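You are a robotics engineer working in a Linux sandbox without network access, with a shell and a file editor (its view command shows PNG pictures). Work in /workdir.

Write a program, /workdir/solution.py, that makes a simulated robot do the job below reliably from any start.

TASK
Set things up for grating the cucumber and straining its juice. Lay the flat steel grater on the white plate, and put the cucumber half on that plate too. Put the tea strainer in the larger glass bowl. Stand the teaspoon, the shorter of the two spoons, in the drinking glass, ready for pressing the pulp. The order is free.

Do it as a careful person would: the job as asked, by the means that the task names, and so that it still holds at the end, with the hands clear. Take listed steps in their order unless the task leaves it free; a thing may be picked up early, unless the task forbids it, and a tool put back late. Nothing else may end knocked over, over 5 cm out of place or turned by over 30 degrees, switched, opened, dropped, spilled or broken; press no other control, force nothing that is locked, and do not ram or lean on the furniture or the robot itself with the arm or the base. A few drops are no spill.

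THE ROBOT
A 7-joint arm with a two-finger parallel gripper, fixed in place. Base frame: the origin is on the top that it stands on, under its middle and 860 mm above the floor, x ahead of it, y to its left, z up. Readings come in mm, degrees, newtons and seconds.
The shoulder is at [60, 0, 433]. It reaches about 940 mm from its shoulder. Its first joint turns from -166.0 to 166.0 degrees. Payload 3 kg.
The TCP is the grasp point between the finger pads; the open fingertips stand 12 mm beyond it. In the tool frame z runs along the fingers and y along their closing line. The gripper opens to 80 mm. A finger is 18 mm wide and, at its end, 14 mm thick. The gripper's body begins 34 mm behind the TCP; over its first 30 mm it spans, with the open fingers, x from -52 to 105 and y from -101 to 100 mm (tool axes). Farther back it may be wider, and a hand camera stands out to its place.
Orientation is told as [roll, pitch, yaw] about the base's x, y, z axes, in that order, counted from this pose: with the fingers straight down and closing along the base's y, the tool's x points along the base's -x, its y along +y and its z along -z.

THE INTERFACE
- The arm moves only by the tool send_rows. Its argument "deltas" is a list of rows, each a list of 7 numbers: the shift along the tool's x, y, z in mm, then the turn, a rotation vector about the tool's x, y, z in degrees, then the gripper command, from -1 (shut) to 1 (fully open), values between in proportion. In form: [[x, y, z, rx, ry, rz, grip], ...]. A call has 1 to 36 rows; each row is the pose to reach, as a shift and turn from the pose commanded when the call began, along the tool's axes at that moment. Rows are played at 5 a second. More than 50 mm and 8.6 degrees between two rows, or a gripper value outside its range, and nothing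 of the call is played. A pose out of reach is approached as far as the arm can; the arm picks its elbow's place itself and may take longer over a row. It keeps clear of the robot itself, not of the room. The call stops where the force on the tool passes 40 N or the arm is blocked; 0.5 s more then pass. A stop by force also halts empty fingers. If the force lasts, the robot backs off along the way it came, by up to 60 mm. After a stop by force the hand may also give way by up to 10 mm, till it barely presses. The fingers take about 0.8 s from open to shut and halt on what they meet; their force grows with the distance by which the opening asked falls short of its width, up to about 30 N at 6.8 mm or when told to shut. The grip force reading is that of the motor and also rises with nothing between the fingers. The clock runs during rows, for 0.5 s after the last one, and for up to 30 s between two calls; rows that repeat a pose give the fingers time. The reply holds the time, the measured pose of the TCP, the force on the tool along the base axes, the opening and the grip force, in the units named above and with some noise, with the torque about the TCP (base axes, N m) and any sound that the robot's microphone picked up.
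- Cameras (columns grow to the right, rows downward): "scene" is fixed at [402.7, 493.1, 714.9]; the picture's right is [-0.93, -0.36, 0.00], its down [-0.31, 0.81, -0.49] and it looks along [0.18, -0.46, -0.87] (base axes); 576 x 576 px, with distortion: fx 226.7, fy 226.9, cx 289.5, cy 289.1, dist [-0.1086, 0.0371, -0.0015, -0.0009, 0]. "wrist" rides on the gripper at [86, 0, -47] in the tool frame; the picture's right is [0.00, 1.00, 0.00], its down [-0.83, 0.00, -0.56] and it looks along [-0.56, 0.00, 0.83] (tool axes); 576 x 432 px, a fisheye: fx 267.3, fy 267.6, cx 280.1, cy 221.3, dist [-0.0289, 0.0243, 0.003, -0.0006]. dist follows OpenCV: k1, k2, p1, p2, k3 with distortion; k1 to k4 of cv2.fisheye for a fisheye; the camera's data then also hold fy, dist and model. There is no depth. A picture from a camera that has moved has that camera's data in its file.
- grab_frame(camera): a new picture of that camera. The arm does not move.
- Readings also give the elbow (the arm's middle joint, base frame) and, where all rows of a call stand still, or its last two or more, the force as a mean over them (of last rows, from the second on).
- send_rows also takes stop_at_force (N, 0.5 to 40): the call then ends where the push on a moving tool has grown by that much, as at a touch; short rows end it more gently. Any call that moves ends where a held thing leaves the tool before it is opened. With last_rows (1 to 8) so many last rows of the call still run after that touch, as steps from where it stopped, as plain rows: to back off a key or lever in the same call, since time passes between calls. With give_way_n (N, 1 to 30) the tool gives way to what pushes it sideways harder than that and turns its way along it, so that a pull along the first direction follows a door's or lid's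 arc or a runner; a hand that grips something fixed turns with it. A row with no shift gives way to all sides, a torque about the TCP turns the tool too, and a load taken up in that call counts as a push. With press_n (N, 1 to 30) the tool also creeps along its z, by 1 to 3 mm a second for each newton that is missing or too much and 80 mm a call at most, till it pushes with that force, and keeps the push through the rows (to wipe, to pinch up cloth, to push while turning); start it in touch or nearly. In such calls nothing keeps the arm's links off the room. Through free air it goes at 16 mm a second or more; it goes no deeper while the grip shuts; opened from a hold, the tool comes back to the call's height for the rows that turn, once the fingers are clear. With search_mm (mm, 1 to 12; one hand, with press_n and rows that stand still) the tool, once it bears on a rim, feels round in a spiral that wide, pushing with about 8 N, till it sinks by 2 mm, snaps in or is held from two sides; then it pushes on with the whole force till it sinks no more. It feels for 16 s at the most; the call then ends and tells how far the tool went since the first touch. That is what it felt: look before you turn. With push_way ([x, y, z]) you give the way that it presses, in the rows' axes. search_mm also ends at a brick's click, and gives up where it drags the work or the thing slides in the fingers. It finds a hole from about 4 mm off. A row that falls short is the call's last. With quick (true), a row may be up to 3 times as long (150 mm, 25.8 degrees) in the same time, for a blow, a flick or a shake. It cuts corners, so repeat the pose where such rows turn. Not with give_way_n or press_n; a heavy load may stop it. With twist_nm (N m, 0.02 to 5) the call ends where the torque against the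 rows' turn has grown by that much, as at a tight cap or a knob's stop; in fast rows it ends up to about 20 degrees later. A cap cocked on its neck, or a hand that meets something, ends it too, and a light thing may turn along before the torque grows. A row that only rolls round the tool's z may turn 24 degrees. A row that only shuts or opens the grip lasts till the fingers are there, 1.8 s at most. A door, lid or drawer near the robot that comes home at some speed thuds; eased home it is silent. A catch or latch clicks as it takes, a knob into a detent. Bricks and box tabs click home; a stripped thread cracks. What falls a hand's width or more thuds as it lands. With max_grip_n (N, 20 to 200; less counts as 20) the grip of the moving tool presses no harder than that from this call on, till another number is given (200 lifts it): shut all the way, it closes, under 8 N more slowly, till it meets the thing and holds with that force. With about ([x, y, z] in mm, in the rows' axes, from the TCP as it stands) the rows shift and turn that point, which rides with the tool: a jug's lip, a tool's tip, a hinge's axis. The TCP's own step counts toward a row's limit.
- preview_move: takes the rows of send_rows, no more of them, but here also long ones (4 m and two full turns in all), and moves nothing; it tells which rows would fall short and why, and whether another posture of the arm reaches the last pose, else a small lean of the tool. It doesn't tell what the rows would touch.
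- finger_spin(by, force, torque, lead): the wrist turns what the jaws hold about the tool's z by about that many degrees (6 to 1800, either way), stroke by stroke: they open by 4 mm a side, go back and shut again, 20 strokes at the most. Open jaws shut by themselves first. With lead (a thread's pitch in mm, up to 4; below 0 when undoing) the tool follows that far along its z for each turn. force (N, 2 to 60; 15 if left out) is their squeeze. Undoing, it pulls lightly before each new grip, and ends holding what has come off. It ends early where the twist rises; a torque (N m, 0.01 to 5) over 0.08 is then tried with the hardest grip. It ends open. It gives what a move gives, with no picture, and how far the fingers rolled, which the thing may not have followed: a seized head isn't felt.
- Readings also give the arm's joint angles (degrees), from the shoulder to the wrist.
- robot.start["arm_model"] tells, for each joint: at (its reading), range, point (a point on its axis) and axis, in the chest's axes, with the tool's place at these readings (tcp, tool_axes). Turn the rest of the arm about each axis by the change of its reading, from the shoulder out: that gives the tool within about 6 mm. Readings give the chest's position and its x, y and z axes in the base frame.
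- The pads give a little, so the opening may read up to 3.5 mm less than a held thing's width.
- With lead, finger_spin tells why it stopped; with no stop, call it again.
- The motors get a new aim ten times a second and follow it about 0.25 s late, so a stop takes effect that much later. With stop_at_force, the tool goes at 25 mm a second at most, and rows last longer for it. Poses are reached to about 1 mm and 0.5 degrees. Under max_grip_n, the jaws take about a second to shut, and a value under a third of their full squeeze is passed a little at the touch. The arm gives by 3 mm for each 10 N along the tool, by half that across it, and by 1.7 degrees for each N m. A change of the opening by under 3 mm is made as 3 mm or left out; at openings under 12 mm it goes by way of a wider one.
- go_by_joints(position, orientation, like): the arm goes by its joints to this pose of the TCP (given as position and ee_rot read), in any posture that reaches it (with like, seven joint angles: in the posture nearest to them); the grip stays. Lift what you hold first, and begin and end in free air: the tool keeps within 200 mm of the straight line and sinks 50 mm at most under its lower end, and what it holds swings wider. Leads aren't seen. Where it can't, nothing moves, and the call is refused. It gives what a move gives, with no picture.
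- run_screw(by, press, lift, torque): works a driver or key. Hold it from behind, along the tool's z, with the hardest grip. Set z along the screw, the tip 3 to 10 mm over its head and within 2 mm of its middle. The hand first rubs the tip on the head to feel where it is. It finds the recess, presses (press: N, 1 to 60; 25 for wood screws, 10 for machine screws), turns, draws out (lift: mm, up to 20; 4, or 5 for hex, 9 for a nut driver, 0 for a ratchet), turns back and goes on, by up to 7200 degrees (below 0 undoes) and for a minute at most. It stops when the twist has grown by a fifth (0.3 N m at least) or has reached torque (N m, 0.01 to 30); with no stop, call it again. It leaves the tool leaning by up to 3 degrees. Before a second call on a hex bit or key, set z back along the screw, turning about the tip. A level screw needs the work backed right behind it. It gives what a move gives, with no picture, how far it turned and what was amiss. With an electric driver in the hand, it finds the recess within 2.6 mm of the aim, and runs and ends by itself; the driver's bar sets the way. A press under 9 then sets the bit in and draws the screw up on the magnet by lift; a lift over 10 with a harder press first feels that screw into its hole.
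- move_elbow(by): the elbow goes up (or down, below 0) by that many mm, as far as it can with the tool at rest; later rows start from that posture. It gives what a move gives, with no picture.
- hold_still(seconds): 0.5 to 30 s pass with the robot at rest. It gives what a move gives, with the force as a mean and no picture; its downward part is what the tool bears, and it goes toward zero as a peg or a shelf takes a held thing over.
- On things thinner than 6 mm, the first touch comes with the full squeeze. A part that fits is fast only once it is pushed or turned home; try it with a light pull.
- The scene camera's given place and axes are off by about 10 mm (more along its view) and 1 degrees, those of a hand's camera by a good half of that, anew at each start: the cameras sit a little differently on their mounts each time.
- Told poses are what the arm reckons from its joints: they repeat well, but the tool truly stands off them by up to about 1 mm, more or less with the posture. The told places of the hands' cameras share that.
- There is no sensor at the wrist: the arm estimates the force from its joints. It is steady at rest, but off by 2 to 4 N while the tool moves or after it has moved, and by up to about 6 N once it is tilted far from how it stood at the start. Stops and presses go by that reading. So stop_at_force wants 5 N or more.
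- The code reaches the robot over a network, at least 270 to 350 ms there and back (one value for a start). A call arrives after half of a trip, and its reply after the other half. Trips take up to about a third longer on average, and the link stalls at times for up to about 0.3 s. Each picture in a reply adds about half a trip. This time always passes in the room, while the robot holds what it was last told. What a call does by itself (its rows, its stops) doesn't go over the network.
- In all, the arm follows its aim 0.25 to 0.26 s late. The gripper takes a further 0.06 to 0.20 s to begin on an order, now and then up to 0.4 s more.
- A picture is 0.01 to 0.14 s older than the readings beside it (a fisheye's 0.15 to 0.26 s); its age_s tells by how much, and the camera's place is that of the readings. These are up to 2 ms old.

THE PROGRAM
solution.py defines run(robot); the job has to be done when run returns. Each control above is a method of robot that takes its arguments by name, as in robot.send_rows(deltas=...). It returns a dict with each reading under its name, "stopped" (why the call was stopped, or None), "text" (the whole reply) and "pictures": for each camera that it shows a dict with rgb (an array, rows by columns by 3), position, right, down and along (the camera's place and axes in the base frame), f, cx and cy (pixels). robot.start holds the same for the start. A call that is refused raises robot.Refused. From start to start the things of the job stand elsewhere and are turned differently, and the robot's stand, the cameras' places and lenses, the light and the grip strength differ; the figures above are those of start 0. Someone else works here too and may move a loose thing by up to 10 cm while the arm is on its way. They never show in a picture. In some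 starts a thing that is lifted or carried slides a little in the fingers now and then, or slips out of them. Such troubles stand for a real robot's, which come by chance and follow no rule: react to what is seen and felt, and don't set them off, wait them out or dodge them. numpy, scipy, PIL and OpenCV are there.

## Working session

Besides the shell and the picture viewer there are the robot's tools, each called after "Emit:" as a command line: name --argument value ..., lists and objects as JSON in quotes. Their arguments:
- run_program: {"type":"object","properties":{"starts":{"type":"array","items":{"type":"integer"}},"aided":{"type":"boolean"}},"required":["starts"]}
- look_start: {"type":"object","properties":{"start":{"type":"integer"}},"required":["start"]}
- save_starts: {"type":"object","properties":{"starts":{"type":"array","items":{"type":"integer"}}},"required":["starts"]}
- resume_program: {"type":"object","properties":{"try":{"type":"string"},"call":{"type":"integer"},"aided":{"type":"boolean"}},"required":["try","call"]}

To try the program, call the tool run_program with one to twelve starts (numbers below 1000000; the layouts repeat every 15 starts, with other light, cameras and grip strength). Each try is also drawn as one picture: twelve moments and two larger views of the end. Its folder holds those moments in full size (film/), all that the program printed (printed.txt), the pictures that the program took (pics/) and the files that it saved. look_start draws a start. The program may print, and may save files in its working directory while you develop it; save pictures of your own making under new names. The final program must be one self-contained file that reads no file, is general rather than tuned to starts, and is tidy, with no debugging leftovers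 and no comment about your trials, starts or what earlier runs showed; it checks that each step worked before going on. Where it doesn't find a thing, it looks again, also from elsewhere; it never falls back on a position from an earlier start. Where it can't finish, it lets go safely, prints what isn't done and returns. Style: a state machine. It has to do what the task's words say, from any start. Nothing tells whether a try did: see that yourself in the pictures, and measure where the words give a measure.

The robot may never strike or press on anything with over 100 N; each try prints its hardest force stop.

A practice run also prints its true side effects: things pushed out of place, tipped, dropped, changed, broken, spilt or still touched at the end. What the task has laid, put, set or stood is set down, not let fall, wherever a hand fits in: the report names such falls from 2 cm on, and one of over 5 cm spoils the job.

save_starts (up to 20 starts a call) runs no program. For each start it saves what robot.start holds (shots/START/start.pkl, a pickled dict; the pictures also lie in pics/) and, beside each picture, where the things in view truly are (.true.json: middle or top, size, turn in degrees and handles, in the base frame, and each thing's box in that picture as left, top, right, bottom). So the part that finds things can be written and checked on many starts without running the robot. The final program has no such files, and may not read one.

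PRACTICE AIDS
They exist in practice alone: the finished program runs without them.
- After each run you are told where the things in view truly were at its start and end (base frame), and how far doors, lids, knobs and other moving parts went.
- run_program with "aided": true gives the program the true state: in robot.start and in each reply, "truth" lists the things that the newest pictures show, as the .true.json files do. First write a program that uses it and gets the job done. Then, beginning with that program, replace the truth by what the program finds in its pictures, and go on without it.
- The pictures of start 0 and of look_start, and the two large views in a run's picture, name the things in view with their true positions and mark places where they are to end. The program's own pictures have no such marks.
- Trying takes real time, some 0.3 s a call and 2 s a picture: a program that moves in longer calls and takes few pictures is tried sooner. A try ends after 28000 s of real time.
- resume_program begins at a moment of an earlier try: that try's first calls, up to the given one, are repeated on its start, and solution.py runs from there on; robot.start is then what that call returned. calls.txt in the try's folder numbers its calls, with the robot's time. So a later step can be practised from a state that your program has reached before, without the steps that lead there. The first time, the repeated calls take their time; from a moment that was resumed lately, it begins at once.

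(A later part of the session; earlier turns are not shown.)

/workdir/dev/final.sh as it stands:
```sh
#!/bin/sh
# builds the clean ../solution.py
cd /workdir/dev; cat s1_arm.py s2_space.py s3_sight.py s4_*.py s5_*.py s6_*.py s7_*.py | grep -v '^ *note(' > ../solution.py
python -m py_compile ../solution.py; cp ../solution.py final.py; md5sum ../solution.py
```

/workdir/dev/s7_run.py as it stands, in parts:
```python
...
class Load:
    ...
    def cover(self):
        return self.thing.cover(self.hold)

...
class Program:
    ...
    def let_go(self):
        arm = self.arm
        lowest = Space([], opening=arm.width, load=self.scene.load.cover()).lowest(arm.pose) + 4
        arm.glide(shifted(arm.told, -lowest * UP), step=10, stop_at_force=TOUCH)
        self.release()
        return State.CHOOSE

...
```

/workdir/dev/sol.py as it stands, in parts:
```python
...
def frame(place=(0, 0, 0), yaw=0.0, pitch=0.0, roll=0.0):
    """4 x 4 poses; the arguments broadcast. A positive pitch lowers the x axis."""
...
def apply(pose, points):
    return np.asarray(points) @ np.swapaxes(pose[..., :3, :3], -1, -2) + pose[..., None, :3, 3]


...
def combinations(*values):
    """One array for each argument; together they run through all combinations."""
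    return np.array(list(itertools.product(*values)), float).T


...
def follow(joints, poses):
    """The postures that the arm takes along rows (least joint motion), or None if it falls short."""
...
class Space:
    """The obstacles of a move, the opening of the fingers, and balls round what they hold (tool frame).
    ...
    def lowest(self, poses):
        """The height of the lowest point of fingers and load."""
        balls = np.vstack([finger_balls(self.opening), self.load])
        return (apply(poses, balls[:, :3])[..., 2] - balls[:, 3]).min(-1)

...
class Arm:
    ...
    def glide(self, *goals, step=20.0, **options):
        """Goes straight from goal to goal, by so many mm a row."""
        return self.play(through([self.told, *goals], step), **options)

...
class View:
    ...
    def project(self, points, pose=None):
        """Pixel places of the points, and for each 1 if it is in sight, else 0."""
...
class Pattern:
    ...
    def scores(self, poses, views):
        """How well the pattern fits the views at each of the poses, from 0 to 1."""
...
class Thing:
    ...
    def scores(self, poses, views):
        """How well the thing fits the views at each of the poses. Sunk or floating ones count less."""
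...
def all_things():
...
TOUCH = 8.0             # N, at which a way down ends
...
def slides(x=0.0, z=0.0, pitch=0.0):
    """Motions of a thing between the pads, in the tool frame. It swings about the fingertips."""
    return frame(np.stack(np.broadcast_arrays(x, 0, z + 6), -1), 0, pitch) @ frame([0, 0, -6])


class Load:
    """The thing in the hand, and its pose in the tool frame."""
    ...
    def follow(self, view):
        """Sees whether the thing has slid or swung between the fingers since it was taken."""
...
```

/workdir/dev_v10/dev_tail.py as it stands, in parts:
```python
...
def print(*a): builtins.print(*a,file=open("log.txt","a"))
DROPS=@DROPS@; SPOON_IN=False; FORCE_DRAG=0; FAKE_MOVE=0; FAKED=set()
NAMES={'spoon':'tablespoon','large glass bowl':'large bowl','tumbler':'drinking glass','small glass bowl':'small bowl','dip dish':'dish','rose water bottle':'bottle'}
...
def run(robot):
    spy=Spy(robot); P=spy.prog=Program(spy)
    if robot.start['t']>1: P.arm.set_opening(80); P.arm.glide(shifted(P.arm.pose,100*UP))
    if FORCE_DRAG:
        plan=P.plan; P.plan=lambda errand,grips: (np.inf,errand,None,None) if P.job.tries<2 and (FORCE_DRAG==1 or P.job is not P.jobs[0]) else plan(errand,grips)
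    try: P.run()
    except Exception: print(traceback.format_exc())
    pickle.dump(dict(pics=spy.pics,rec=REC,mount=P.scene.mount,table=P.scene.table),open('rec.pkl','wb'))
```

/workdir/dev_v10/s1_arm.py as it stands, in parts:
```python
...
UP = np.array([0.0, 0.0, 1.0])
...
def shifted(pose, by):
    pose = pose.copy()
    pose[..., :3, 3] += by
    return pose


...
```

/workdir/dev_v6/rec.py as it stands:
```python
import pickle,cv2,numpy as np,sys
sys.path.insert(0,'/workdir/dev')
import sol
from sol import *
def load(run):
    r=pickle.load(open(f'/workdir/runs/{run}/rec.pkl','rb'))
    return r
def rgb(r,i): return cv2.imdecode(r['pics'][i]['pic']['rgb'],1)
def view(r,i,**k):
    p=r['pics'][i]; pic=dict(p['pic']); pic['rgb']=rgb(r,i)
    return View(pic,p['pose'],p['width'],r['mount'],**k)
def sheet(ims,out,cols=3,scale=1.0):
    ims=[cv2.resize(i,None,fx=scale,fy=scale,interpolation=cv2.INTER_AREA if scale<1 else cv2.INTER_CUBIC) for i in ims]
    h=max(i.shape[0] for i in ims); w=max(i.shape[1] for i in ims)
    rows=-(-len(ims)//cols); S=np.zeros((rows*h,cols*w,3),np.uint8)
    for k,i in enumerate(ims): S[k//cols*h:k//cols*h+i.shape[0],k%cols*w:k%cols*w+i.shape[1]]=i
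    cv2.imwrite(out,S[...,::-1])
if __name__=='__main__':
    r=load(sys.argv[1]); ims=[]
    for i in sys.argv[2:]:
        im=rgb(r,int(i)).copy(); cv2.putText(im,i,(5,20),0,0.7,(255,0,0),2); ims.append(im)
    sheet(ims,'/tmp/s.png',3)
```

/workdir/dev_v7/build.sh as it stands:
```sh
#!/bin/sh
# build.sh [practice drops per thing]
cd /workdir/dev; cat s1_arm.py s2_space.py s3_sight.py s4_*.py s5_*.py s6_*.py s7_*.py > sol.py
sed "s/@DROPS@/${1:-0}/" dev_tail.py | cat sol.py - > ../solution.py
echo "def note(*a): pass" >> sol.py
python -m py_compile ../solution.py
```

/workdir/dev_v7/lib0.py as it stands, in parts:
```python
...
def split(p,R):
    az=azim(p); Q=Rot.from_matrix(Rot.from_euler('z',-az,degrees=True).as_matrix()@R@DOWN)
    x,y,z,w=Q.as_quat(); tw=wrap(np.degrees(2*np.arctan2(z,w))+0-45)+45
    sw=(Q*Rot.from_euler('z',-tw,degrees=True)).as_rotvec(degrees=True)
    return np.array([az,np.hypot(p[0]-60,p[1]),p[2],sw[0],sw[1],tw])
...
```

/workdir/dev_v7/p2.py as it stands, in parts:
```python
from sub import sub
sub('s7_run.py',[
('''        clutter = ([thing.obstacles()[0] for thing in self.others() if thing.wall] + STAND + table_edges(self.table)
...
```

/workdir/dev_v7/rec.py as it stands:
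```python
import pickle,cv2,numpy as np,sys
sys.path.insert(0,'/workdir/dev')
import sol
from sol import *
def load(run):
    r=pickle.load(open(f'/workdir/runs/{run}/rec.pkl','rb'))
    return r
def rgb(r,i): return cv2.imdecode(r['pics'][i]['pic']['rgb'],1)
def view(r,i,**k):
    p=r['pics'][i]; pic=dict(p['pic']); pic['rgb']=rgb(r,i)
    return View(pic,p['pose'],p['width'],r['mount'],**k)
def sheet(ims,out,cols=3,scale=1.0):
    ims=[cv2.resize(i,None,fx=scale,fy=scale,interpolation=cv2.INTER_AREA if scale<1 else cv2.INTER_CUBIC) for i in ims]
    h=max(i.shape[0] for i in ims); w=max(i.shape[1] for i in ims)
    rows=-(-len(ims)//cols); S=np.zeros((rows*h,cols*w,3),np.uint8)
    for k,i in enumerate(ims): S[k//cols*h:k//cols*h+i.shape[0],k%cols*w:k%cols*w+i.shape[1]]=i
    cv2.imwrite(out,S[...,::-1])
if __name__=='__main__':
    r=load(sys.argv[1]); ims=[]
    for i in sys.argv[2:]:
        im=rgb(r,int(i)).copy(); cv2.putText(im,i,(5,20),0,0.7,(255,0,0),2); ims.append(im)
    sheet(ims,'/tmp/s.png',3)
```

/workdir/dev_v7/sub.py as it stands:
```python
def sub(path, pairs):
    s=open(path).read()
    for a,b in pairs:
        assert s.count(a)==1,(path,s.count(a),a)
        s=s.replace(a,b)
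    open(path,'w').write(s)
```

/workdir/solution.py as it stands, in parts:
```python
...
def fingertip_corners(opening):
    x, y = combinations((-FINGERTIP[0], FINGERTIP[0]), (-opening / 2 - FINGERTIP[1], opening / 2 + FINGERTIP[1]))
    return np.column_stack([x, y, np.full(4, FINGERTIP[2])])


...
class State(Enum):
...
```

```bash
cd /workdir/dev; cat > /tmp/a.py <<'E'
import rec,numpy as np,cv2,sys
from sol import *
import sol
sol.note=lambda *a: None
r=rec.load('037_start70')
T=all_things(); t=T['tea strainer']; t.pose=frame([79,272,0],9)
v0,v1=rec.view(r,94),rec.view(r,95)
L=Load(t,v0)
ims=[]
def draw(v,pat,pose,col,im=None):
    im=cv2.resize(v.rgb,None,fx=2,fy=2) if im is None else im
    s,seen=v.project(apply(pose,pat.points))
    for p,k in zip(s,seen): cv2.circle(im,(int(2*p.real),int(2*p.imag)),3 if k else 1,col,-1)
    return im
ims.append(draw(v0,L.marks,t.pose,(255,0,0)))
im=draw(v1,L.marks,v1.tool@L.hold,(255,0,0))
L.follow(v1)
ims.append(draw(v1,L.marks,v1.tool@L.hold,(0,0,255),im))
print(t.outline.scores(np.array([v1.tool@L.first_hold,v1.tool@L.hold]),[v1]),L.marks.scores(np.array([v1.tool@L.first_hold,v1.tool@L.hold]),[v1]))
rec.sheet(ims,'/tmp/s.png',2,0.8)
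E
PYTHONPATH=.:$PYTHONPATH python /tmp/a.py
```

```text
[0.09991997 0.50447972] [0.26420034 0.62157164]
```

View /tmp/s.png

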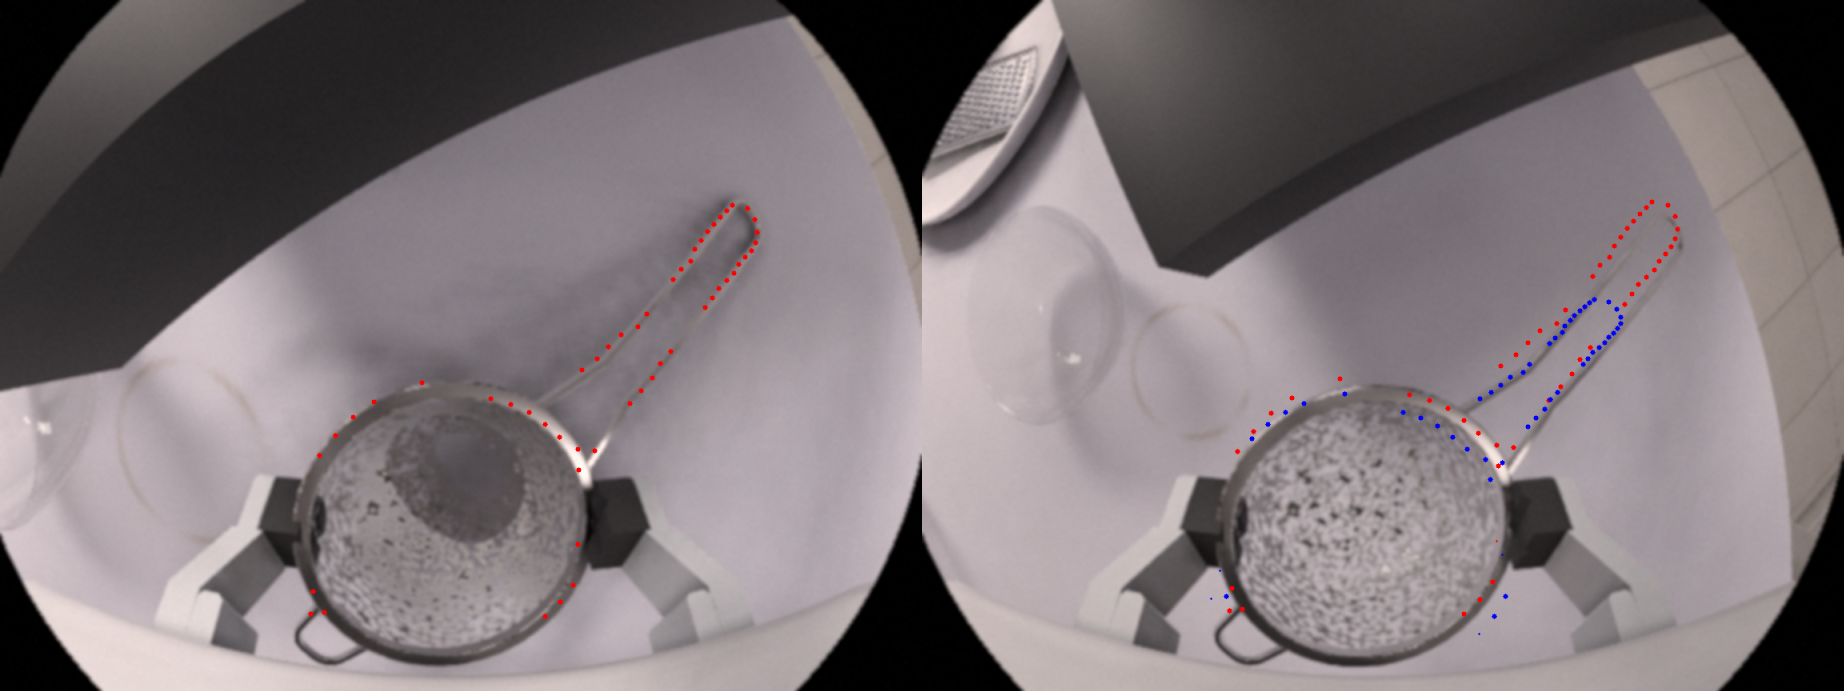

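```bash
cd /workdir/dev; grep -n "def frame" -A14 s1_arm.py; grep -ln "holds.pkl" *.py; cat > /tmp/a.py <<'E'
import rec,numpy as np,cv2,sys,glob,re,pickle
from sol import *
import sol
sol.note=lambda *a: None
NAMES={'tea strainer':24,'teaspoon':7,'grater':2}
# replay of every 'hold' note that follows a lift: grasp picture = the one before
out=[]
for f in sorted(glob.glob('/workdir/runs/03*/log.txt')):
    run=f.split('/')[-2]
    try: r=rec.load(run)
    except Exception: continue
    name=None; pose=None; first=True
    for l in open(f):
        m=re.match(r'== (\w+) (.*?) call',l)
        if m: st,name=m[1],m[2]
        if m and st=='GRASP': first=True
        m=re.match(r'\s+track (.*?) score .* \[(-?\d+), (-?\d+), (-?\d+)\] y(-?\d+) t(\d+) true',l)
        if m and st=='APPROACH' and m[1] in NAMES: pose=frame([float(m[2]),float(m[3]),0],float(m[5])) if int(m[6])==0 else None
        m=re.match(r'\s+hold w .* present ([\d.]+) best ([\d.]+) (\[.*?\]) (\w*) .* y(-?\d+) t(\d+) true .* y(-?\d+) t(\d+) err ([\d.]+) pic (\d+)',l)
        if m and st=='LIFT' and pose is not None:
            k=int(m[10]); t=all_things()[name]; t.pose=pose
            v0,v1=rec.view(r,k-1),rec.view(r,k); L=Load(t,v0)
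            if len(L.marks.points)<20: continue
            x, z, pitch = combinations(range(-12, 13, 2), (-2, 0, 2, 4, 7), range(-40, 41, 2))
            sc=L.marks.scores(v1.tool@slides(x,z,pitch)@L.hold,[v1]); b=np.argmax(sc*(1 - 0.006 * abs(x) - 0.015 * abs(z) - 0.004 * abs(pitch)))
            yaw,roll=combinations((0,-1,1,-2,2),(0,-2,2))
            w=L.marks.scores(v1.tool@frame((0,0,0),yaw,0,roll)@L.hold,[v1])
            old,new=sc[b]>max(.25,1.35*w[0]),sc[b]>max(.25,1.35*w.max())
            if old or new: print(run,k,name,'present %.2f wob %.2f best %.2f'%(w[0],w.max(),sc[b]),(x[b],z[b],pitch[b]),'old',old,'new',new,'| true tilt',m[8],'logged',m[3],m[4],'err',m[9],flush=True)
            out.append(old)
print(len(out))
E
PYTHONPATH=.:$PYTHONPATH timeout 550 python /tmp/a.py | sed 's/np.float64//g'
```

```text
42:def frame(place=(0, 0, 0), yaw=0.0, pitch=0.0, roll=0.0):
43-    """4 x 4 poses; the arguments broadcast. A positive pitch lowers the x axis."""
44-    axes = turn(2, yaw) @ turn(1, pitch) @ turn(0, roll)
45-    place = np.asarray(place, float)
46-    pose = np.zeros(np.broadcast_shapes(axes.shape[:-2], place.shape[:-1]) + (4, 4))
47-    pose[..., :3, :3], pose[..., :3, 3], pose[..., 3, 3] = axes, place, 1
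48-    return pose
49-
50-
51-def apply(pose, points):
52-    return np.asarray(points) @ np.swapaxes(pose[..., :3, :3], -1, -2) + pose[..., None, :3, 3]
53-
54-
55-def shifted(pose, by):
56-    pose = pose.copy()
t40.py
t41.py
t42.py
030_start45 185 teaspoon present 0.11 wob 0.19 best 0.36 ((-12.0), (2.0), (-36.0)) old True new True | true tilt 88 logged [-10, 0, -38] SLID err 22.9
037_start70 95 tea strainer present 0.26 wob 0.48 best 0.62 ((-2.0), (0.0), (-34.0)) old True new False | true tilt 1 logged [-2, 0, -36] SLID err 8.9
118
```

```bash
cd /workdir/dev; sed -i "s/if m and st=='LIFT' and pose is not None:/if m and st=='LIFT': k0=int(m[10])-1\n        if m and st!='LIFT' and pose is not None and (m[4] or float(m[1])<0.5):/; s/v0,v1=rec.view(r,k-1)/v0,v1=rec.view(r,k0)/" /tmp/a.py; PYTHONPATH=.:$PYTHONPATH timeout 550 python /tmp/a.py | sed 's/np.float64//g'
```

```text
030_start49 25 grater present 0.18 wob 0.39 best 0.47 ((4.0), (0.0), (2.0)) old True new False | true tilt 23 logged [4, 0, 2]  err 2.2
032_start56 109 teaspoon present 0.28 wob 0.37 best 0.48 ((2.0), (4.0), (4.0)) old True new False | true tilt 23 logged [2, 0, 2] SLID err 0.2
032_start60 89 teaspoon present 0.42 wob 0.70 best 0.79 ((2.0), (0.0), (14.0)) old True new False | true tilt 21 logged [2, 0, 16] SLID err 4.8
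032_start61 56 grater present 0.35 wob 0.43 best 0.49 ((-2.0), (-2.0), (2.0)) old True new False | true tilt 15 logged [0, -2, 0]  err 2.0
032_start61 115 tea strainer present 0.35 wob 0.59 best 0.55 ((0.0), (0.0), (-4.0)) old True new False | true tilt 34 logged [0, 0, -4] SLID err 1.4
032_start61 118 tea strainer present 0.16 wob 0.35 best 0.29 ((4.0), (0.0), (-8.0)) old True new False | true tilt 14 logged [2, 2, -4] SLID err 4.9
032_start61 157 teaspoon present 0.26 wob 0.37 best 0.42 ((-2.0), (0.0), (-12.0)) old True new False | true tilt 68 logged [-2, 0, -12] SLID err 10.2
032_start61 158 teaspoon present 0.33 wob 0.52 best 0.50 ((-2.0), (4.0), (-2.0)) old True new False | true tilt 57 logged [-2, 4, -2] SLID err 5.5
033_start52 26 grater present 0.24 wob 0.33 best 0.34 ((4.0), (0.0), (2.0)) old True new False | true tilt 23 logged [2, 0, 2]  err 4.4
033_start52 38 grater present 0.43 wob 0.51 best 0.59 ((2.0), (0.0), (0.0)) old True new False | true tilt 4 logged [2, 0, 0]  err 5.6
033_start52 125 teaspoon present 0.40 wob 0.42 best 0.66 ((0.0), (2.0), (-6.0)) old True new True | true tilt 66 logged [2, 0, -8] SLID err 0.6
033_start52 128 teaspoon present 0.40 wob 0.41 best 0.63 ((2.0), (0.0), (-12.0)) old True new True | true tilt 51 logged [2, 0, -12] SLID err 1.2
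033_start53 103 tea strainer present 0.11 wob 0.16 best 0.38 ((2.0), (0.0), (22.0)) old True new True | true tilt 46 logged [2, 0, 22] SLID err 0.6
033_start53 104 tea strainer present 0.03 wob 0.04 best 0.48 ((0.0), (0.0), (20.0)) old True new True | true tilt 10 logged [0, 0, 20]  err 0.8
033_start53 105 tea strainer present 0.08 wob 0.08 best 0.46 ((0.0), (-2.0), (20.0)) old True new True | true tilt 5 logged [0, -2, 20]  err 1.0
033_start57 26 grater present 0.37 wob 0.63 best 0.52 ((-2.0), (2.0), (-2.0)) old True new False | true tilt 4 logged [-2, 2, -2]  err 2.1
033_start61 77 teaspoon present 0.41 wob 0.52 best 0.58 ((0.0), (0.0), (-2.0)) old True new False | true tilt 63 logged [2, 0, -4] SLID err 0.9
033_start61 79 teaspoon present 0.37 wob 0.39 best 0.56 ((0.0), (0.0), (-8.0)) old True new True | true tilt 48 logged [0, 0, -8] SLID err 2.0
033_start61 81 teaspoon present 0.30 wob 0.30 best 0.64 ((-2.0), (0.0), (-10.0)) old True new True | true tilt 61 logged [-2, 0, -10] SLID err 0.6
036_start70 154 tea strainer present 0.41 wob 0.65 best 0.64 ((-6.0), (0.0), (0.0)) old True new False | true tilt 3 logged [-6, 0, 0] SLID err 1.9
037_start100 90 tea strainer present 0.15 wob 0.27 best 0.39 ((2.0), (7.0), (-18.0)) old True new True | true tilt 2 logged [2, 7, -16] SLID err 4.5
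037_start65 25 grater present 0.37 wob 0.47 best 0.64 ((0.0), (2.0), (-4.0)) old True new True | true tilt 4 logged [0, 2, -4] SLID err 2.0
53
```

```bash
cd /workdir/dev; cat > /tmp/p.py <<'E'
from sub import *
sub('s7_run.py',[('''        lowest = Space([], opening=arm.width, load=self.scene.load.cover()).lowest(arm.pose) + 4
        arm.glide(shifted(arm.told, -lowest * UP), step=10, stop_at_force=TOUCH)
''','''        height = Space([], opening=arm.width).lowest(arm.pose)
        arm.glide(shifted(arm.told, -height * UP), step=10, stop_at_force=TOUCH)
''')])
E
PYTHONPATH=.:$PYTHONPATH python /tmp/p.py; ./build.sh; sed -n 40,220p s1_arm.py
```

```text
def frame(place=(0, 0, 0), yaw=0.0, pitch=0.0, roll=0.0):
    """4 x 4 poses; the arguments broadcast. A positive pitch lowers the x axis."""
    axes = turn(2, yaw) @ turn(1, pitch) @ turn(0, roll)
    place = np.asarray(place, float)
    pose = np.zeros(np.broadcast_shapes(axes.shape[:-2], place.shape[:-1]) + (4, 4))
    pose[..., :3, :3], pose[..., :3, 3], pose[..., 3, 3] = axes, place, 1
    return pose


def apply(pose, points):
    return np.asarray(points) @ np.swapaxes(pose[..., :3, :3], -1, -2) + pose[..., None, :3, 3]


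def shifted(pose, by):
    pose = pose.copy()
    pose[..., :3, 3] += by
    return pose


def heading(vector):
    return np.degrees(np.arctan2(vector[..., 1], vector[..., 0]))


def unit(angle):
    return turn(2, angle)[..., 0]


def wrap(angle):
    return (angle + 180) % 360 - 180


def length(vector):
    return np.linalg.norm(vector, axis=-1)


def pose_gap(a, b):
    """Distance and angle between two poses."""
    return length(a[:3, 3] - b[:3, 3]), np.degrees(Rotation.from_matrix(a[:3, :3].T @ b[:3, :3]).magnitude())


def between(a, b, step, angle_step=6.0):
    """Poses along the straight way from a to b, the last of them b."""
    distance, angle = pose_gap(a, b)
    count = max(1, int(np.ceil(max(distance / step, angle / angle_step))))
    share = np.arange(1, count + 1)[:, None] / count
    poses = frame(a[:3, 3] + share * (b[:3, 3] - a[:3, 3]))
    spin = Rotation.from_matrix(a[:3, :3].T @ b[:3, :3]).as_rotvec()
    poses[:, :3, :3] = a[:3, :3] @ Rotation.from_rotvec(share * spin).as_matrix()
    return poses


def through(poses, step):
    """Poses along the straight ways from each of the poses to the next."""
    return np.concatenate([between(a, b, step) for a, b in zip(poses, poses[1:])])


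def combinations(*values):
    """One array for each argument; together they run through all combinations."""
    return np.array(list(itertools.product(*values)), float).T


# ---------------------------------------------------------------- the arm

SHOULDER = np.array([60.0, 0.0, 433.0])
UPPER_ARM, FOREARM, ELBOW_OFFSET, WRIST_OFFSET, TOOL_LENGTH = 316.0, 384.0, 82.5, 88.0, 207.0
LINK_STEPS = np.array([[0, 0, 0], [0, 0, 0], [ELBOW_OFFSET, 0, UPPER_ARM], [-ELBOW_OFFSET, 0, FOREARM],
                       [0, 0, 0], [-WRIST_OFFSET, 0, 0], [0, 0, TOOL_LENGTH]])
JOINT_AXES = (2, 1, 2, 1, 2, 1, 2)
JOINT_LOW = np.array([-160, -95, -160, 34, -160, -27, -203])
JOINT_HIGH = np.array([160, 95, 160, 168, 160, 150, 113])
DOWN = frame(pitch=180)
FULL_OPENING = 80.0
FINGERTIP = np.array([9.0, 14.0, 12.0])     # half its width, its thickness, its length beyond the TCP

# Balls (x, y, z, radius) that cover the links, each in the frame of its own joint.
LINK_BALLS = {
    2: [(0, 0, 170, 65), (20, 20, 250, 68), (82, 50, 316, 62)],
    3: [(0, -50, 0, 62), (-60, -10, 70, 66), (-82, 0, 130, 62)],
    4: [(0, 0, -200, 58), (0, 45, -150, 56), (0, 75, -90, 52), (0, 80, -35, 52), (0, 78, 0, 56)],
    5: [(0, 0, 0, 58), (-45, 0, 0, 56), (-88, 0, 20, 50), (-88, 0, -35, 52)],
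}
HAND_BALLS = np.array(
    [(x, y, -46, 12) for x in (-9, 9) for y in np.linspace(-90, 90, 11)]
    + [(0, y, -72, 29) for y in np.linspace(-75, 75, 5)]
    + [(0, 0, -125, 47), (0, -68, -128, 38), (0, 75, -105, 22),
       (94, 0, -59, 21), (68, 0, -76, 11), (48, 0, -87, 12), (-40, 0, -64, 19), (-40, 0, -82, 19)])


def finger_balls(opening):
    return np.array([(x, side * (opening / 2 + y), z, radius) for side in (-1, 1)
                     for x, y, z, radius in [(-3, 7, 5, 7), (3, 7, 5, 7), (0, 8, -6, 9), (0, 14, -17, 10),
                                             (0, 17, -27, 11)]])


def fingertip_corners(opening):
    x, y = combinations((-FINGERTIP[0], FINGERTIP[0]), (-opening / 2 - FINGERTIP[1], opening / 2 + FINGERTIP[1]))
    return np.column_stack([x, y, np.full(4, FINGERTIP[2])])


def link_frames(joints):
    """The frames of the seven joints and of the TCP, for joint angles of shape (..., 7)."""
    joints = np.asarray(joints, float)
    frames = np.zeros(joints.shape[:-1] + (8, 4, 4))
    frames[..., 3, 3] = 1
    axes, place = np.eye(3), SHOULDER
    for i in range(7):
        axes = axes @ turn(JOINT_AXES[i], joints[..., i])
        frames[..., i, :3, :3], frames[..., i, :3, 3] = axes, place
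        place = place + axes @ LINK_STEPS[i]
    frames[..., 7, :3, :3], frames[..., 7, :3, 3] = axes, place
    return frames


def tool_pose(joints):
    return link_frames(joints)[..., 7, :, :]


def postures(poses):
    """All postures that reach each of the poses, by steps of the last joint: (pose index, joints)."""
    last = np.arange(JOINT_LOW[6], JOINT_HIGH[6], 3.0)
    axes = poses[:, None, :3, :3] @ turn(2, -last)
    reach = poses[:, None, :3, 3] - TOOL_LENGTH * axes[..., 2] + WRIST_OFFSET * axes[..., 0] - SHOULDER
    upper, fore = np.hypot(UPPER_ARM, ELBOW_OFFSET), np.hypot(FOREARM, ELBOW_OFFSET)
    bend = ((reach ** 2).sum(-1) - upper ** 2 - fore ** 2) / (2 * upper * fore)
    q4 = np.arccos(np.clip(bend, -1, 1)) + np.arctan(ELBOW_OFFSET / UPPER_ARM) + np.arctan(ELBOW_OFFSET / FOREARM)
    across = ELBOW_OFFSET * (np.cos(q4) - 1) - UPPER_ARM * np.sin(q4)
    along = ELBOW_OFFSET * np.sin(q4) + UPPER_ARM * np.cos(q4) + FOREARM
    local = np.einsum("nkij,nki->nkj", axes, reach)
    sine = -local[..., 1] / across
    index, k = np.nonzero((abs(bend) < 1) & (abs(sine) < 1))
    q5 = np.arcsin(sine[index, k])
    q5, index, k = np.r_[q5, np.pi - q5], np.r_[index, index], np.r_[k, k]
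    q6 = np.arctan2(across[index, k] * np.cos(q5), along[index, k]) - np.arctan2(*local[index, k].T[[0, 2]])
    q4, q5, q6 = np.degrees(q4[index, k]), wrap(np.degrees(q5)), wrap(np.degrees(q6))
    m = axes[index, k] @ turn(1, -q6) @ turn(2, -q5) @ turn(1, -q4)
    sign = np.where(m[:, 2, 0] <= 0, 1, -1)
    q1 = heading(sign[:, None] * m[:, :2, 2])
    q2 = sign * np.degrees(np.arccos(np.clip(m[:, 2, 2], -1, 1)))
    q3 = np.degrees(np.arctan2(sign * m[:, 2, 1], -sign * m[:, 2, 0]))
    joints = np.column_stack([q1, q2, q3, q4, q5, q6, last[k]])
    inside = within_limits(joints)
    return index[inside], joints[inside]


def within_limits(joints, slack=0.0):
    return ((joints > JOINT_LOW - slack) & (joints < JOINT_HIGH + slack)).all(-1)


def awkwardness(joints):
    """Grows as the elbow swings aside, the wrist rolls over or a joint nears its limit."""
    room = np.minimum(joints - JOINT_LOW, JOINT_HIGH - joints)
    swing = joints[..., 2] * np.sin(np.radians(np.maximum(abs(joints[..., 1]), 15)))
    return (swing / 25) ** 2 + (joints[..., 4] / 90) ** 2 + (np.maximum(0, 1 - room / 15) ** 2).sum(-1)


def follow(joints, poses):
    """The postures that the arm takes along rows (least joint motion), or None if it falls short."""
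    joints, way = np.array(joints, float), []
    for pose in poses:
        for _ in range(4):
            frames = link_frames(joints)
            axes, tool = frames[np.arange(7), :3, JOINT_AXES], frames[7]
            jacobian = np.vstack([np.cross(axes, tool[:3, 3] - frames[:7, :3, 3]).T / 1000, axes.T])
            error = np.r_[(pose[:3, 3] - tool[:3, 3]) / 1000, cv2.Rodrigues(pose[:3, :3] @ tool[:3, :3].T)[0][:, 0]]
            if length(error) < 2e-4:
                break
            step = jacobian.T @ np.linalg.solve(jacobian @ jacobian.T + 1e-6 * np.eye(6), error)
            joints = joints + np.degrees(step)
        if length(error) > 3e-3 or not within_limits(joints, slack=3.0):
            return None
        way.append(joints)
    return np.array(way)


def arm_balls(frames):
    """Middles and radii of the balls round the links, for link frames."""
    balls = [np.array(b, float) for b in LINK_BALLS.values()]
    middles = [apply(frames[..., i, :, :], b[:, :3]) for i, b in zip(LINK_BALLS, balls)]
    return np.concatenate(middles, -2), np.concatenate(balls)[:, 3]
```

```bash
cd /workdir/dev; cat > /tmp/p.py <<'E'
from sub import *
sub('dev_tail.py',[("FAKE_MOVE=0; FAKED=set()","FAKE_MOVE=0; FAKED=set(); FORCE_LETGO=1"),
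("    try: P.run()\n","""    if FORCE_LETGO:
        carry=P.carry
        def once():
            if P.thing in FAKED: return carry()
            FAKED.add(P.thing); return State.LET_GO
        P.carry=once
    try: P.run()
""")])
E
PYTHONPATH=.:$PYTHONPATH python /tmp/p.py; ./build.sh; sed -i 's/FORCE_LETGO=1/FORCE_LETGO=0/' dev_tail.py; grep -c "FORCE_LETGO=1" ../solution.py
```

```text
1
```

Emit:
run_program --starts '[72,65]' --aided true

```text
start 72: the program ran to its end; ended at 768 s after 368 calls; force stops 1, the hardest at 40 N; side effects: none; picture: runs/038_start72/film.png
truly, at the start (base frame, mm): grater middle [667.0, -131.0, 2.0], turned -131.0 degrees; plate middle [476.0, 208.0, 11.0], turned 13.0 degrees; cucumber half middle [429.0, -136.0, 19.0], turned 160.0 degrees; tea strainer middle [215.0, -26.0, 24.0], turned 68.0 degrees; large glass bowl middle [271.0, 445.0, 35.0], turned -10.0 degrees; teaspoon middle [850.0, -52.0, 7.0], turned -95.0 degrees; tumbler middle [846.0, 368.0, 46.0], turned -34.0 degrees; coffee jar middle [292.0, 494.0, 617.0], turned 27.0 degrees; oil dropper bottle middle [390.0, 506.0, 610.0], turned -10.0 degrees; lid middle [292.0, 494.0, 659.0], turned 27.0 degrees; lid middle [105.0, 518.0, 659.0], turned 58.0 degrees; lid middle [390.0, 506.0, 645.0], turned -10.0 degrees; oil dropper bottle middle [450.0, 506.0, 610.0], turned -4.0 degrees; lid middle [424.0, 500.0, 144.0], turned 8.0 degrees; lid middle [-2.0, 486.0, 659.0], turned 12.0 degrees; lid middle [450.0, 506.0, 645.0], turned -4.0 degrees
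truly, at the end (base frame, mm): grater middle [437.0, 175.0, 19.0], turned -75.0 degrees; plate middle [476.0, 208.0, 11.0], turned 13.0 degrees; cucumber half middle [458.0, 263.0, 25.0], turned -170.0 degrees; tea strainer middle [272.0, 401.0, 58.0], turned 90.0 degrees; large glass bowl middle [271.0, 445.0, 35.0], turned -10.0 degrees; teaspoon middle [855.0, 377.0, 67.0], turned -134.0 degrees; tumbler middle [846.0, 368.0, 46.0], turned -34.0 degrees; lid middle [424.0, 500.0, 144.0], turned 8.0 degrees; small glass bowl middle [224.0, 141.0, 24.0], turned 0.0 degrees; coffee jar middle [292.0, 494.0, 617.0], turned 27.0 degrees; oats jar middle [105.0, 518.0, 617.0], turned 58.0 degrees; green clay jar middle [182.0, 541.0, 617.0], turned -15.0 degrees; rose water bottle middle [424.0, 500.0, 74.0], turned 8.0 degrees; oil dropper bottle middle [390.0, 506.0, 610.0], turned -10.0 degrees; lid middle [292.0, 494.0, 659.0], turned 27.0 degrees; lid middle [182.0, 541.0, 659.0], turned -15.0 degrees
truly, parts that move: kitchen scale tare button slides from 0 (shut) to 2 (open) mm: -0 at the start, -0 to -0 on the way, -0 at the end; kettle switch turns from 0 (shut) to 14 (open) degrees: 0 at the start, 0 to 0 on the way, 0 at the end

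start 65: the program ran to its end; ended at 733 s after 347 calls; force stops 0; side effects: none; picture: runs/038_start65/film.png
truly, at the start (base frame, mm): grater middle [17.0, -874.0, 2.0], turned 6.0 degrees; plate middle [191.0, -466.0, 11.0], turned -14.0 degrees; cucumber half middle [-5.0, -688.0, 19.0], turned -115.0 degrees; tea strainer middle [0.0, -200.0, 24.0], turned 0.0 degrees; large glass bowl middle [494.0, -222.0, 35.0], turned -35.0 degrees; teaspoon middle [172.0, -748.0, 7.0], turned -135.0 degrees; tumbler middle [418.0, -532.0, 46.0], turned 96.0 degrees; lid middle [568.0, -450.0, 144.0], turned -82.0 degrees; rose water bottle middle [568.0, -450.0, 74.0], turned -82.0 degrees; small glass bowl middle [208.0, -250.0, 24.0], turned -90.0 degrees; lid middle [573.0, -570.0, 86.0], turned -96.0 degrees
truly, at the end (base frame, mm): grater middle [149.0, -435.0, 19.0], turned -151.0 degrees; plate middle [191.0, -466.0, 11.0], turned -14.0 degrees; cucumber half middle [231.0, -429.0, 25.0], turned -21.0 degrees; tea strainer middle [462.0, -202.0, 57.0], turned -31.0 degrees; large glass bowl middle [494.0, -222.0, 35.0], turned -35.0 degrees; teaspoon middle [418.0, -520.0, 67.0], turned -89.0 degrees; tumbler middle [418.0, -532.0, 46.0], turned 96.0 degrees; small glass bowl middle [208.0, -250.0, 24.0], turned -90.0 degrees; lid middle [568.0, -450.0, 144.0], turned -82.0 degrees; face cloth middle [502.0, 33.0, 3.0], its own corners [[365.0, 155.0, 4.0], [378.0, -94.0, 3.0], [630.0, -83.0, 4.0], [617.0, 166.0, 4.0]], 100% lying open; sponge middle [230.0, 120.0, 16.0]; rose water bottle middle [568.0, -450.0, 74.0], turned -82.0 degrees
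truly, parts that move: kettle lid turns from 0 (shut) to 82 (open) degrees: -0 at the start, -0 to -0 on the way, -0 at the end; kettle switch turns from 0 (shut) to 14 (open) degrees: 0 at the start, 0 to 0 on the way, 0 at the end; kitchen scale tare button slides from 0 (shut) to 2 (open) mm: -0 at the start, -0 to -0 on the way, -0 at the end
```

```bash
cd /workdir/dev; for s in 72 65; do echo "#### $s"; grep -A3 -E "^== LET_GO" ../runs/038_start$s/log.txt | grep -v "^--" | cut -c1-170;  grep -E "!!|^[A-Z]" ../runs/038_start$s/log.txt | cut -c1-150; done
```

```text
#### 72
== LET_GO grater call 83 t 155
   !! send_rows call 85 stopped in row 1: the force on the tool passed its limit at 40 N (the  [765, -132, 12] w 75.6
== CHOOSE grater call 86 t 165 real 116 MB 275
== LOCATE grater call 86 t 165
== LET_GO cucumber half call 147 t 282
   !! send_rows call 148 stopped in row 7: the force on the tool changed by as much as was aske [422, -132, 20] w 38.2
== CHOOSE cucumber half call 150 t 292 real 213 MB 275
== LOCATE cucumber half call 150 t 292
== LET_GO tea strainer call 213 t 410
   !! send_rows call 214 stopped in row 10: the force on the tool changed by as much as was ask [251, 29, 36] w 63.3
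== CHOOSE tea strainer call 216 t 421 real 297 MB 275
== LOCATE tea strainer call 216 t 421
== LET_GO teaspoon call 312 t 646
== CHOOSE teaspoon call 315 t 656 real 486 MB 293
== LOCATE teaspoon call 315 t 656
   find drinking glass score 0.80 [845, 369, 0] true [846, 368, 46] err 1.9 pic 108 views 2
DESCEND: the grater does not show where it was
   !! send_rows call 78 stopped in row 7: the force on the tool changed by as much as was aske [765, -133, 12] w 80.0
   !! send_rows call 85 stopped in row 1: the force on the tool passed its limit at 40 N (the  [765, -132, 12] w 75.6
   !! send_rows call 148 stopped in row 7: the force on the tool changed by as much as was aske [422, -132, 20] w 38.2
   !! send_rows call 214 stopped in row 10: the force on the tool changed by as much as was ask [251, 29, 36] w 63.3
   !! send_rows call 307 stopped in row 7: the force on the tool changed by as much as was aske [851, -34, 16] w 24.1
   !! send_rows call 334 stopped in row 7: the force on the tool changed by as much as was aske [846, -22, 18] w 24.3
Done: lay the grater on the plate
Done: put the cucumber half on the plate
Done: put the tea strainer in the larger bowl
Done: stand the teaspoon in the glass
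#### 65
== LET_GO grater call 67 t 129
== CHOOSE grater call 70 t 139 real 90 MB 270
== LOCATE grater call 70 t 139
   find plate score 0.84 [192, -463, 0] true [191, -466, 11] err 3.3 pic 26 views 2
== LET_GO cucumber half call 135 t 276
   !! send_rows call 136 stopped in row 7: the force on the tool changed by as much as was aske [-8, -696, 20] w 38.2
== CHOOSE cucumber half call 138 t 285 real 199 MB 270
== LOCATE cucumber half call 138 t 285
== LET_GO tea strainer call 197 t 389
   !! send_rows call 198 stopped in row 9: the force on the tool changed by as much as was aske [64, -222, 36] w 65.9
== CHOOSE tea strainer call 200 t 400 real 273 MB 270
== LOCATE tea strainer call 200 t 400
== LET_GO teaspoon call 293 t 616
== CHOOSE teaspoon call 296 t 626 real 460 MB 284
== LOCATE teaspoon call 296 t 626
   find drinking glass score 0.88 [418, -532, 0] true [418, -532, 46] err 0.3 pic 100 views 2
   !! send_rows call 90 stopped in row 7: the force on the tool changed by as much as was aske [10, -798, 14] w 80.0
The grater has slid in the fingers.
   !! send_rows call 136 stopped in row 7: the force on the tool changed by as much as was aske [-8, -696, 20] w 38.2
   !! send_rows call 198 stopped in row 9: the force on the tool changed by as much as was aske [64, -222, 36] w 65.9
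   !! send_rows call 288 stopped in row 7: the force on the tool changed by as much as was aske [207, -714, 14] w 24.2
   !! send_rows call 315 stopped in row 7: the force on the tool changed by as much as was aske [216, -706, 14] w 23.4
Done: lay the grater on the plate
Done: put the cucumber half on the plate
Done: put the tea strainer in the larger bowl
Done: stand the teaspoon in the glass
```

```bash
cd /workdir/dev; cat > /tmp/p.py <<'E'
from sub import *
sub('s7_run.py',[('''        height = Space([], opening=arm.width).lowest(arm.pose)
        arm.glide(shifted(arm.told, -height * UP), step=10, stop_at_force=TOUCH)
''','''        room = apply(arm.pose, fingertip_corners(arm.width))[:, 2].min() - 4
        arm.glide(shifted(arm.told, -room * UP), step=10, stop_at_force=TOUCH)
''')])
E
PYTHONPATH=.:$PYTHONPATH python /tmp/p.py; sed -i 's/FORCE_LETGO=0/FORCE_LETGO=1/' dev_tail.py; ./build.sh; sed -i 's/FORCE_LETGO=1/FORCE_LETGO=0/' dev_tail.py; grep -c "FORCE_LETGO=1" ../solution.py
```

```text
1
```

Emit:
run_program --starts '[72]' --aided true

```text
start 72: the program ran to its end; ended at 853 s after 398 calls; force stops 0; side effects: none; picture: runs/039_start72/film.png
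truly, at the start (base frame, mm): grater middle [667.0, -131.0, 2.0], turned -131.0 degrees; plate middle [476.0, 208.0, 11.0], turned 13.0 degrees; cucumber half middle [429.0, -136.0, 19.0], turned 160.0 degrees; tea strainer middle [215.0, -26.0, 24.0], turned 68.0 degrees; large glass bowl middle [271.0, 445.0, 35.0], turned -10.0 degrees; teaspoon middle [850.0, -52.0, 7.0], turned -95.0 degrees; tumbler middle [846.0, 368.0, 46.0], turned -34.0 degrees; coffee jar middle [292.0, 494.0, 617.0], turned 27.0 degrees; oil dropper bottle middle [390.0, 506.0, 610.0], turned -10.0 degrees; lid middle [292.0, 494.0, 659.0], turned 27.0 degrees; lid middle [105.0, 518.0, 659.0], turned 58.0 degrees; lid middle [390.0, 506.0, 645.0], turned -10.0 degrees; oil dropper bottle middle [450.0, 506.0, 610.0], turned -4.0 degrees; lid middle [424.0, 500.0, 144.0], turned 8.0 degrees; lid middle [-2.0, 486.0, 659.0], turned 12.0 degrees; lid middle [450.0, 506.0, 645.0], turned -4.0 degrees
truly, at the end (base frame, mm): grater middle [431.0, 186.0, 18.0], turned -91.0 degrees; plate middle [476.0, 208.0, 11.0], turned 13.0 degrees; cucumber half middle [477.0, 264.0, 25.0], turned 171.0 degrees; tea strainer middle [306.0, 431.0, 57.0], turned 160.0 degrees; large glass bowl middle [271.0, 445.0, 35.0], turned -10.0 degrees; teaspoon middle [849.0, 380.0, 68.0], turned -96.0 degrees; tumbler middle [846.0, 368.0, 46.0], turned -34.0 degrees; lid middle [424.0, 500.0, 144.0], turned 8.0 degrees; small glass bowl middle [224.0, 140.0, 24.0], turned 0.0 degrees; coffee jar middle [292.0, 494.0, 617.0], turned 27.0 degrees; oats jar middle [105.0, 518.0, 617.0], turned 58.0 degrees; green clay jar middle [182.0, 541.0, 617.0], turned -15.0 degrees; rose water bottle middle [424.0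, 500.0, 74.0], turned 8.0 degrees; oil dropper bottle middle [390.0, 506.0, 610.0], turned -10.0 degrees; lid middle [292.0, 494.0, 659.0], turned 27.0 degrees; lid middle [182.0, 541.0, 659.0], turned -15.0 degrees
truly, parts that move: kitchen scale tare button slides from 0 (shut) to 2 (open) mm: -0 at the start, -0 to -0 on the way, -0 at the end; kettle switch turns from 0 (shut) to 14 (open) degrees: 0 at the start, 0 to 0 on the way, 0 at the end
```

```bash
cd /workdir; rm -rf dev_v11; mkdir dev_v11; cd dev; ./final.sh; cp s?_*.py dev_tail.py final.py ../dev_v11/; awk 'length>120' ../solution.py; grep -nE "note\(|truth|open\(|pickle|import " ../solution.py; python -m pyflakes ../solution.py 2>&1 | head; wc -l ../solution.py
```

```text
64d61a997b400bcd43fe3749a96f0d26  ../solution.py
14:import itertools
15:from dataclasses import dataclass, field, replace
16:from enum import Enum, auto
17:from functools import lru_cache, partial
19:import cv2
20:import numpy as np
21:from scipy.optimize import least_squares
22:from scipy.sparse.csgraph import dijkstra
23:from scipy.spatial.transform import Rotation
python3.13: No module named pyflakes
2043 ../solution.py
```

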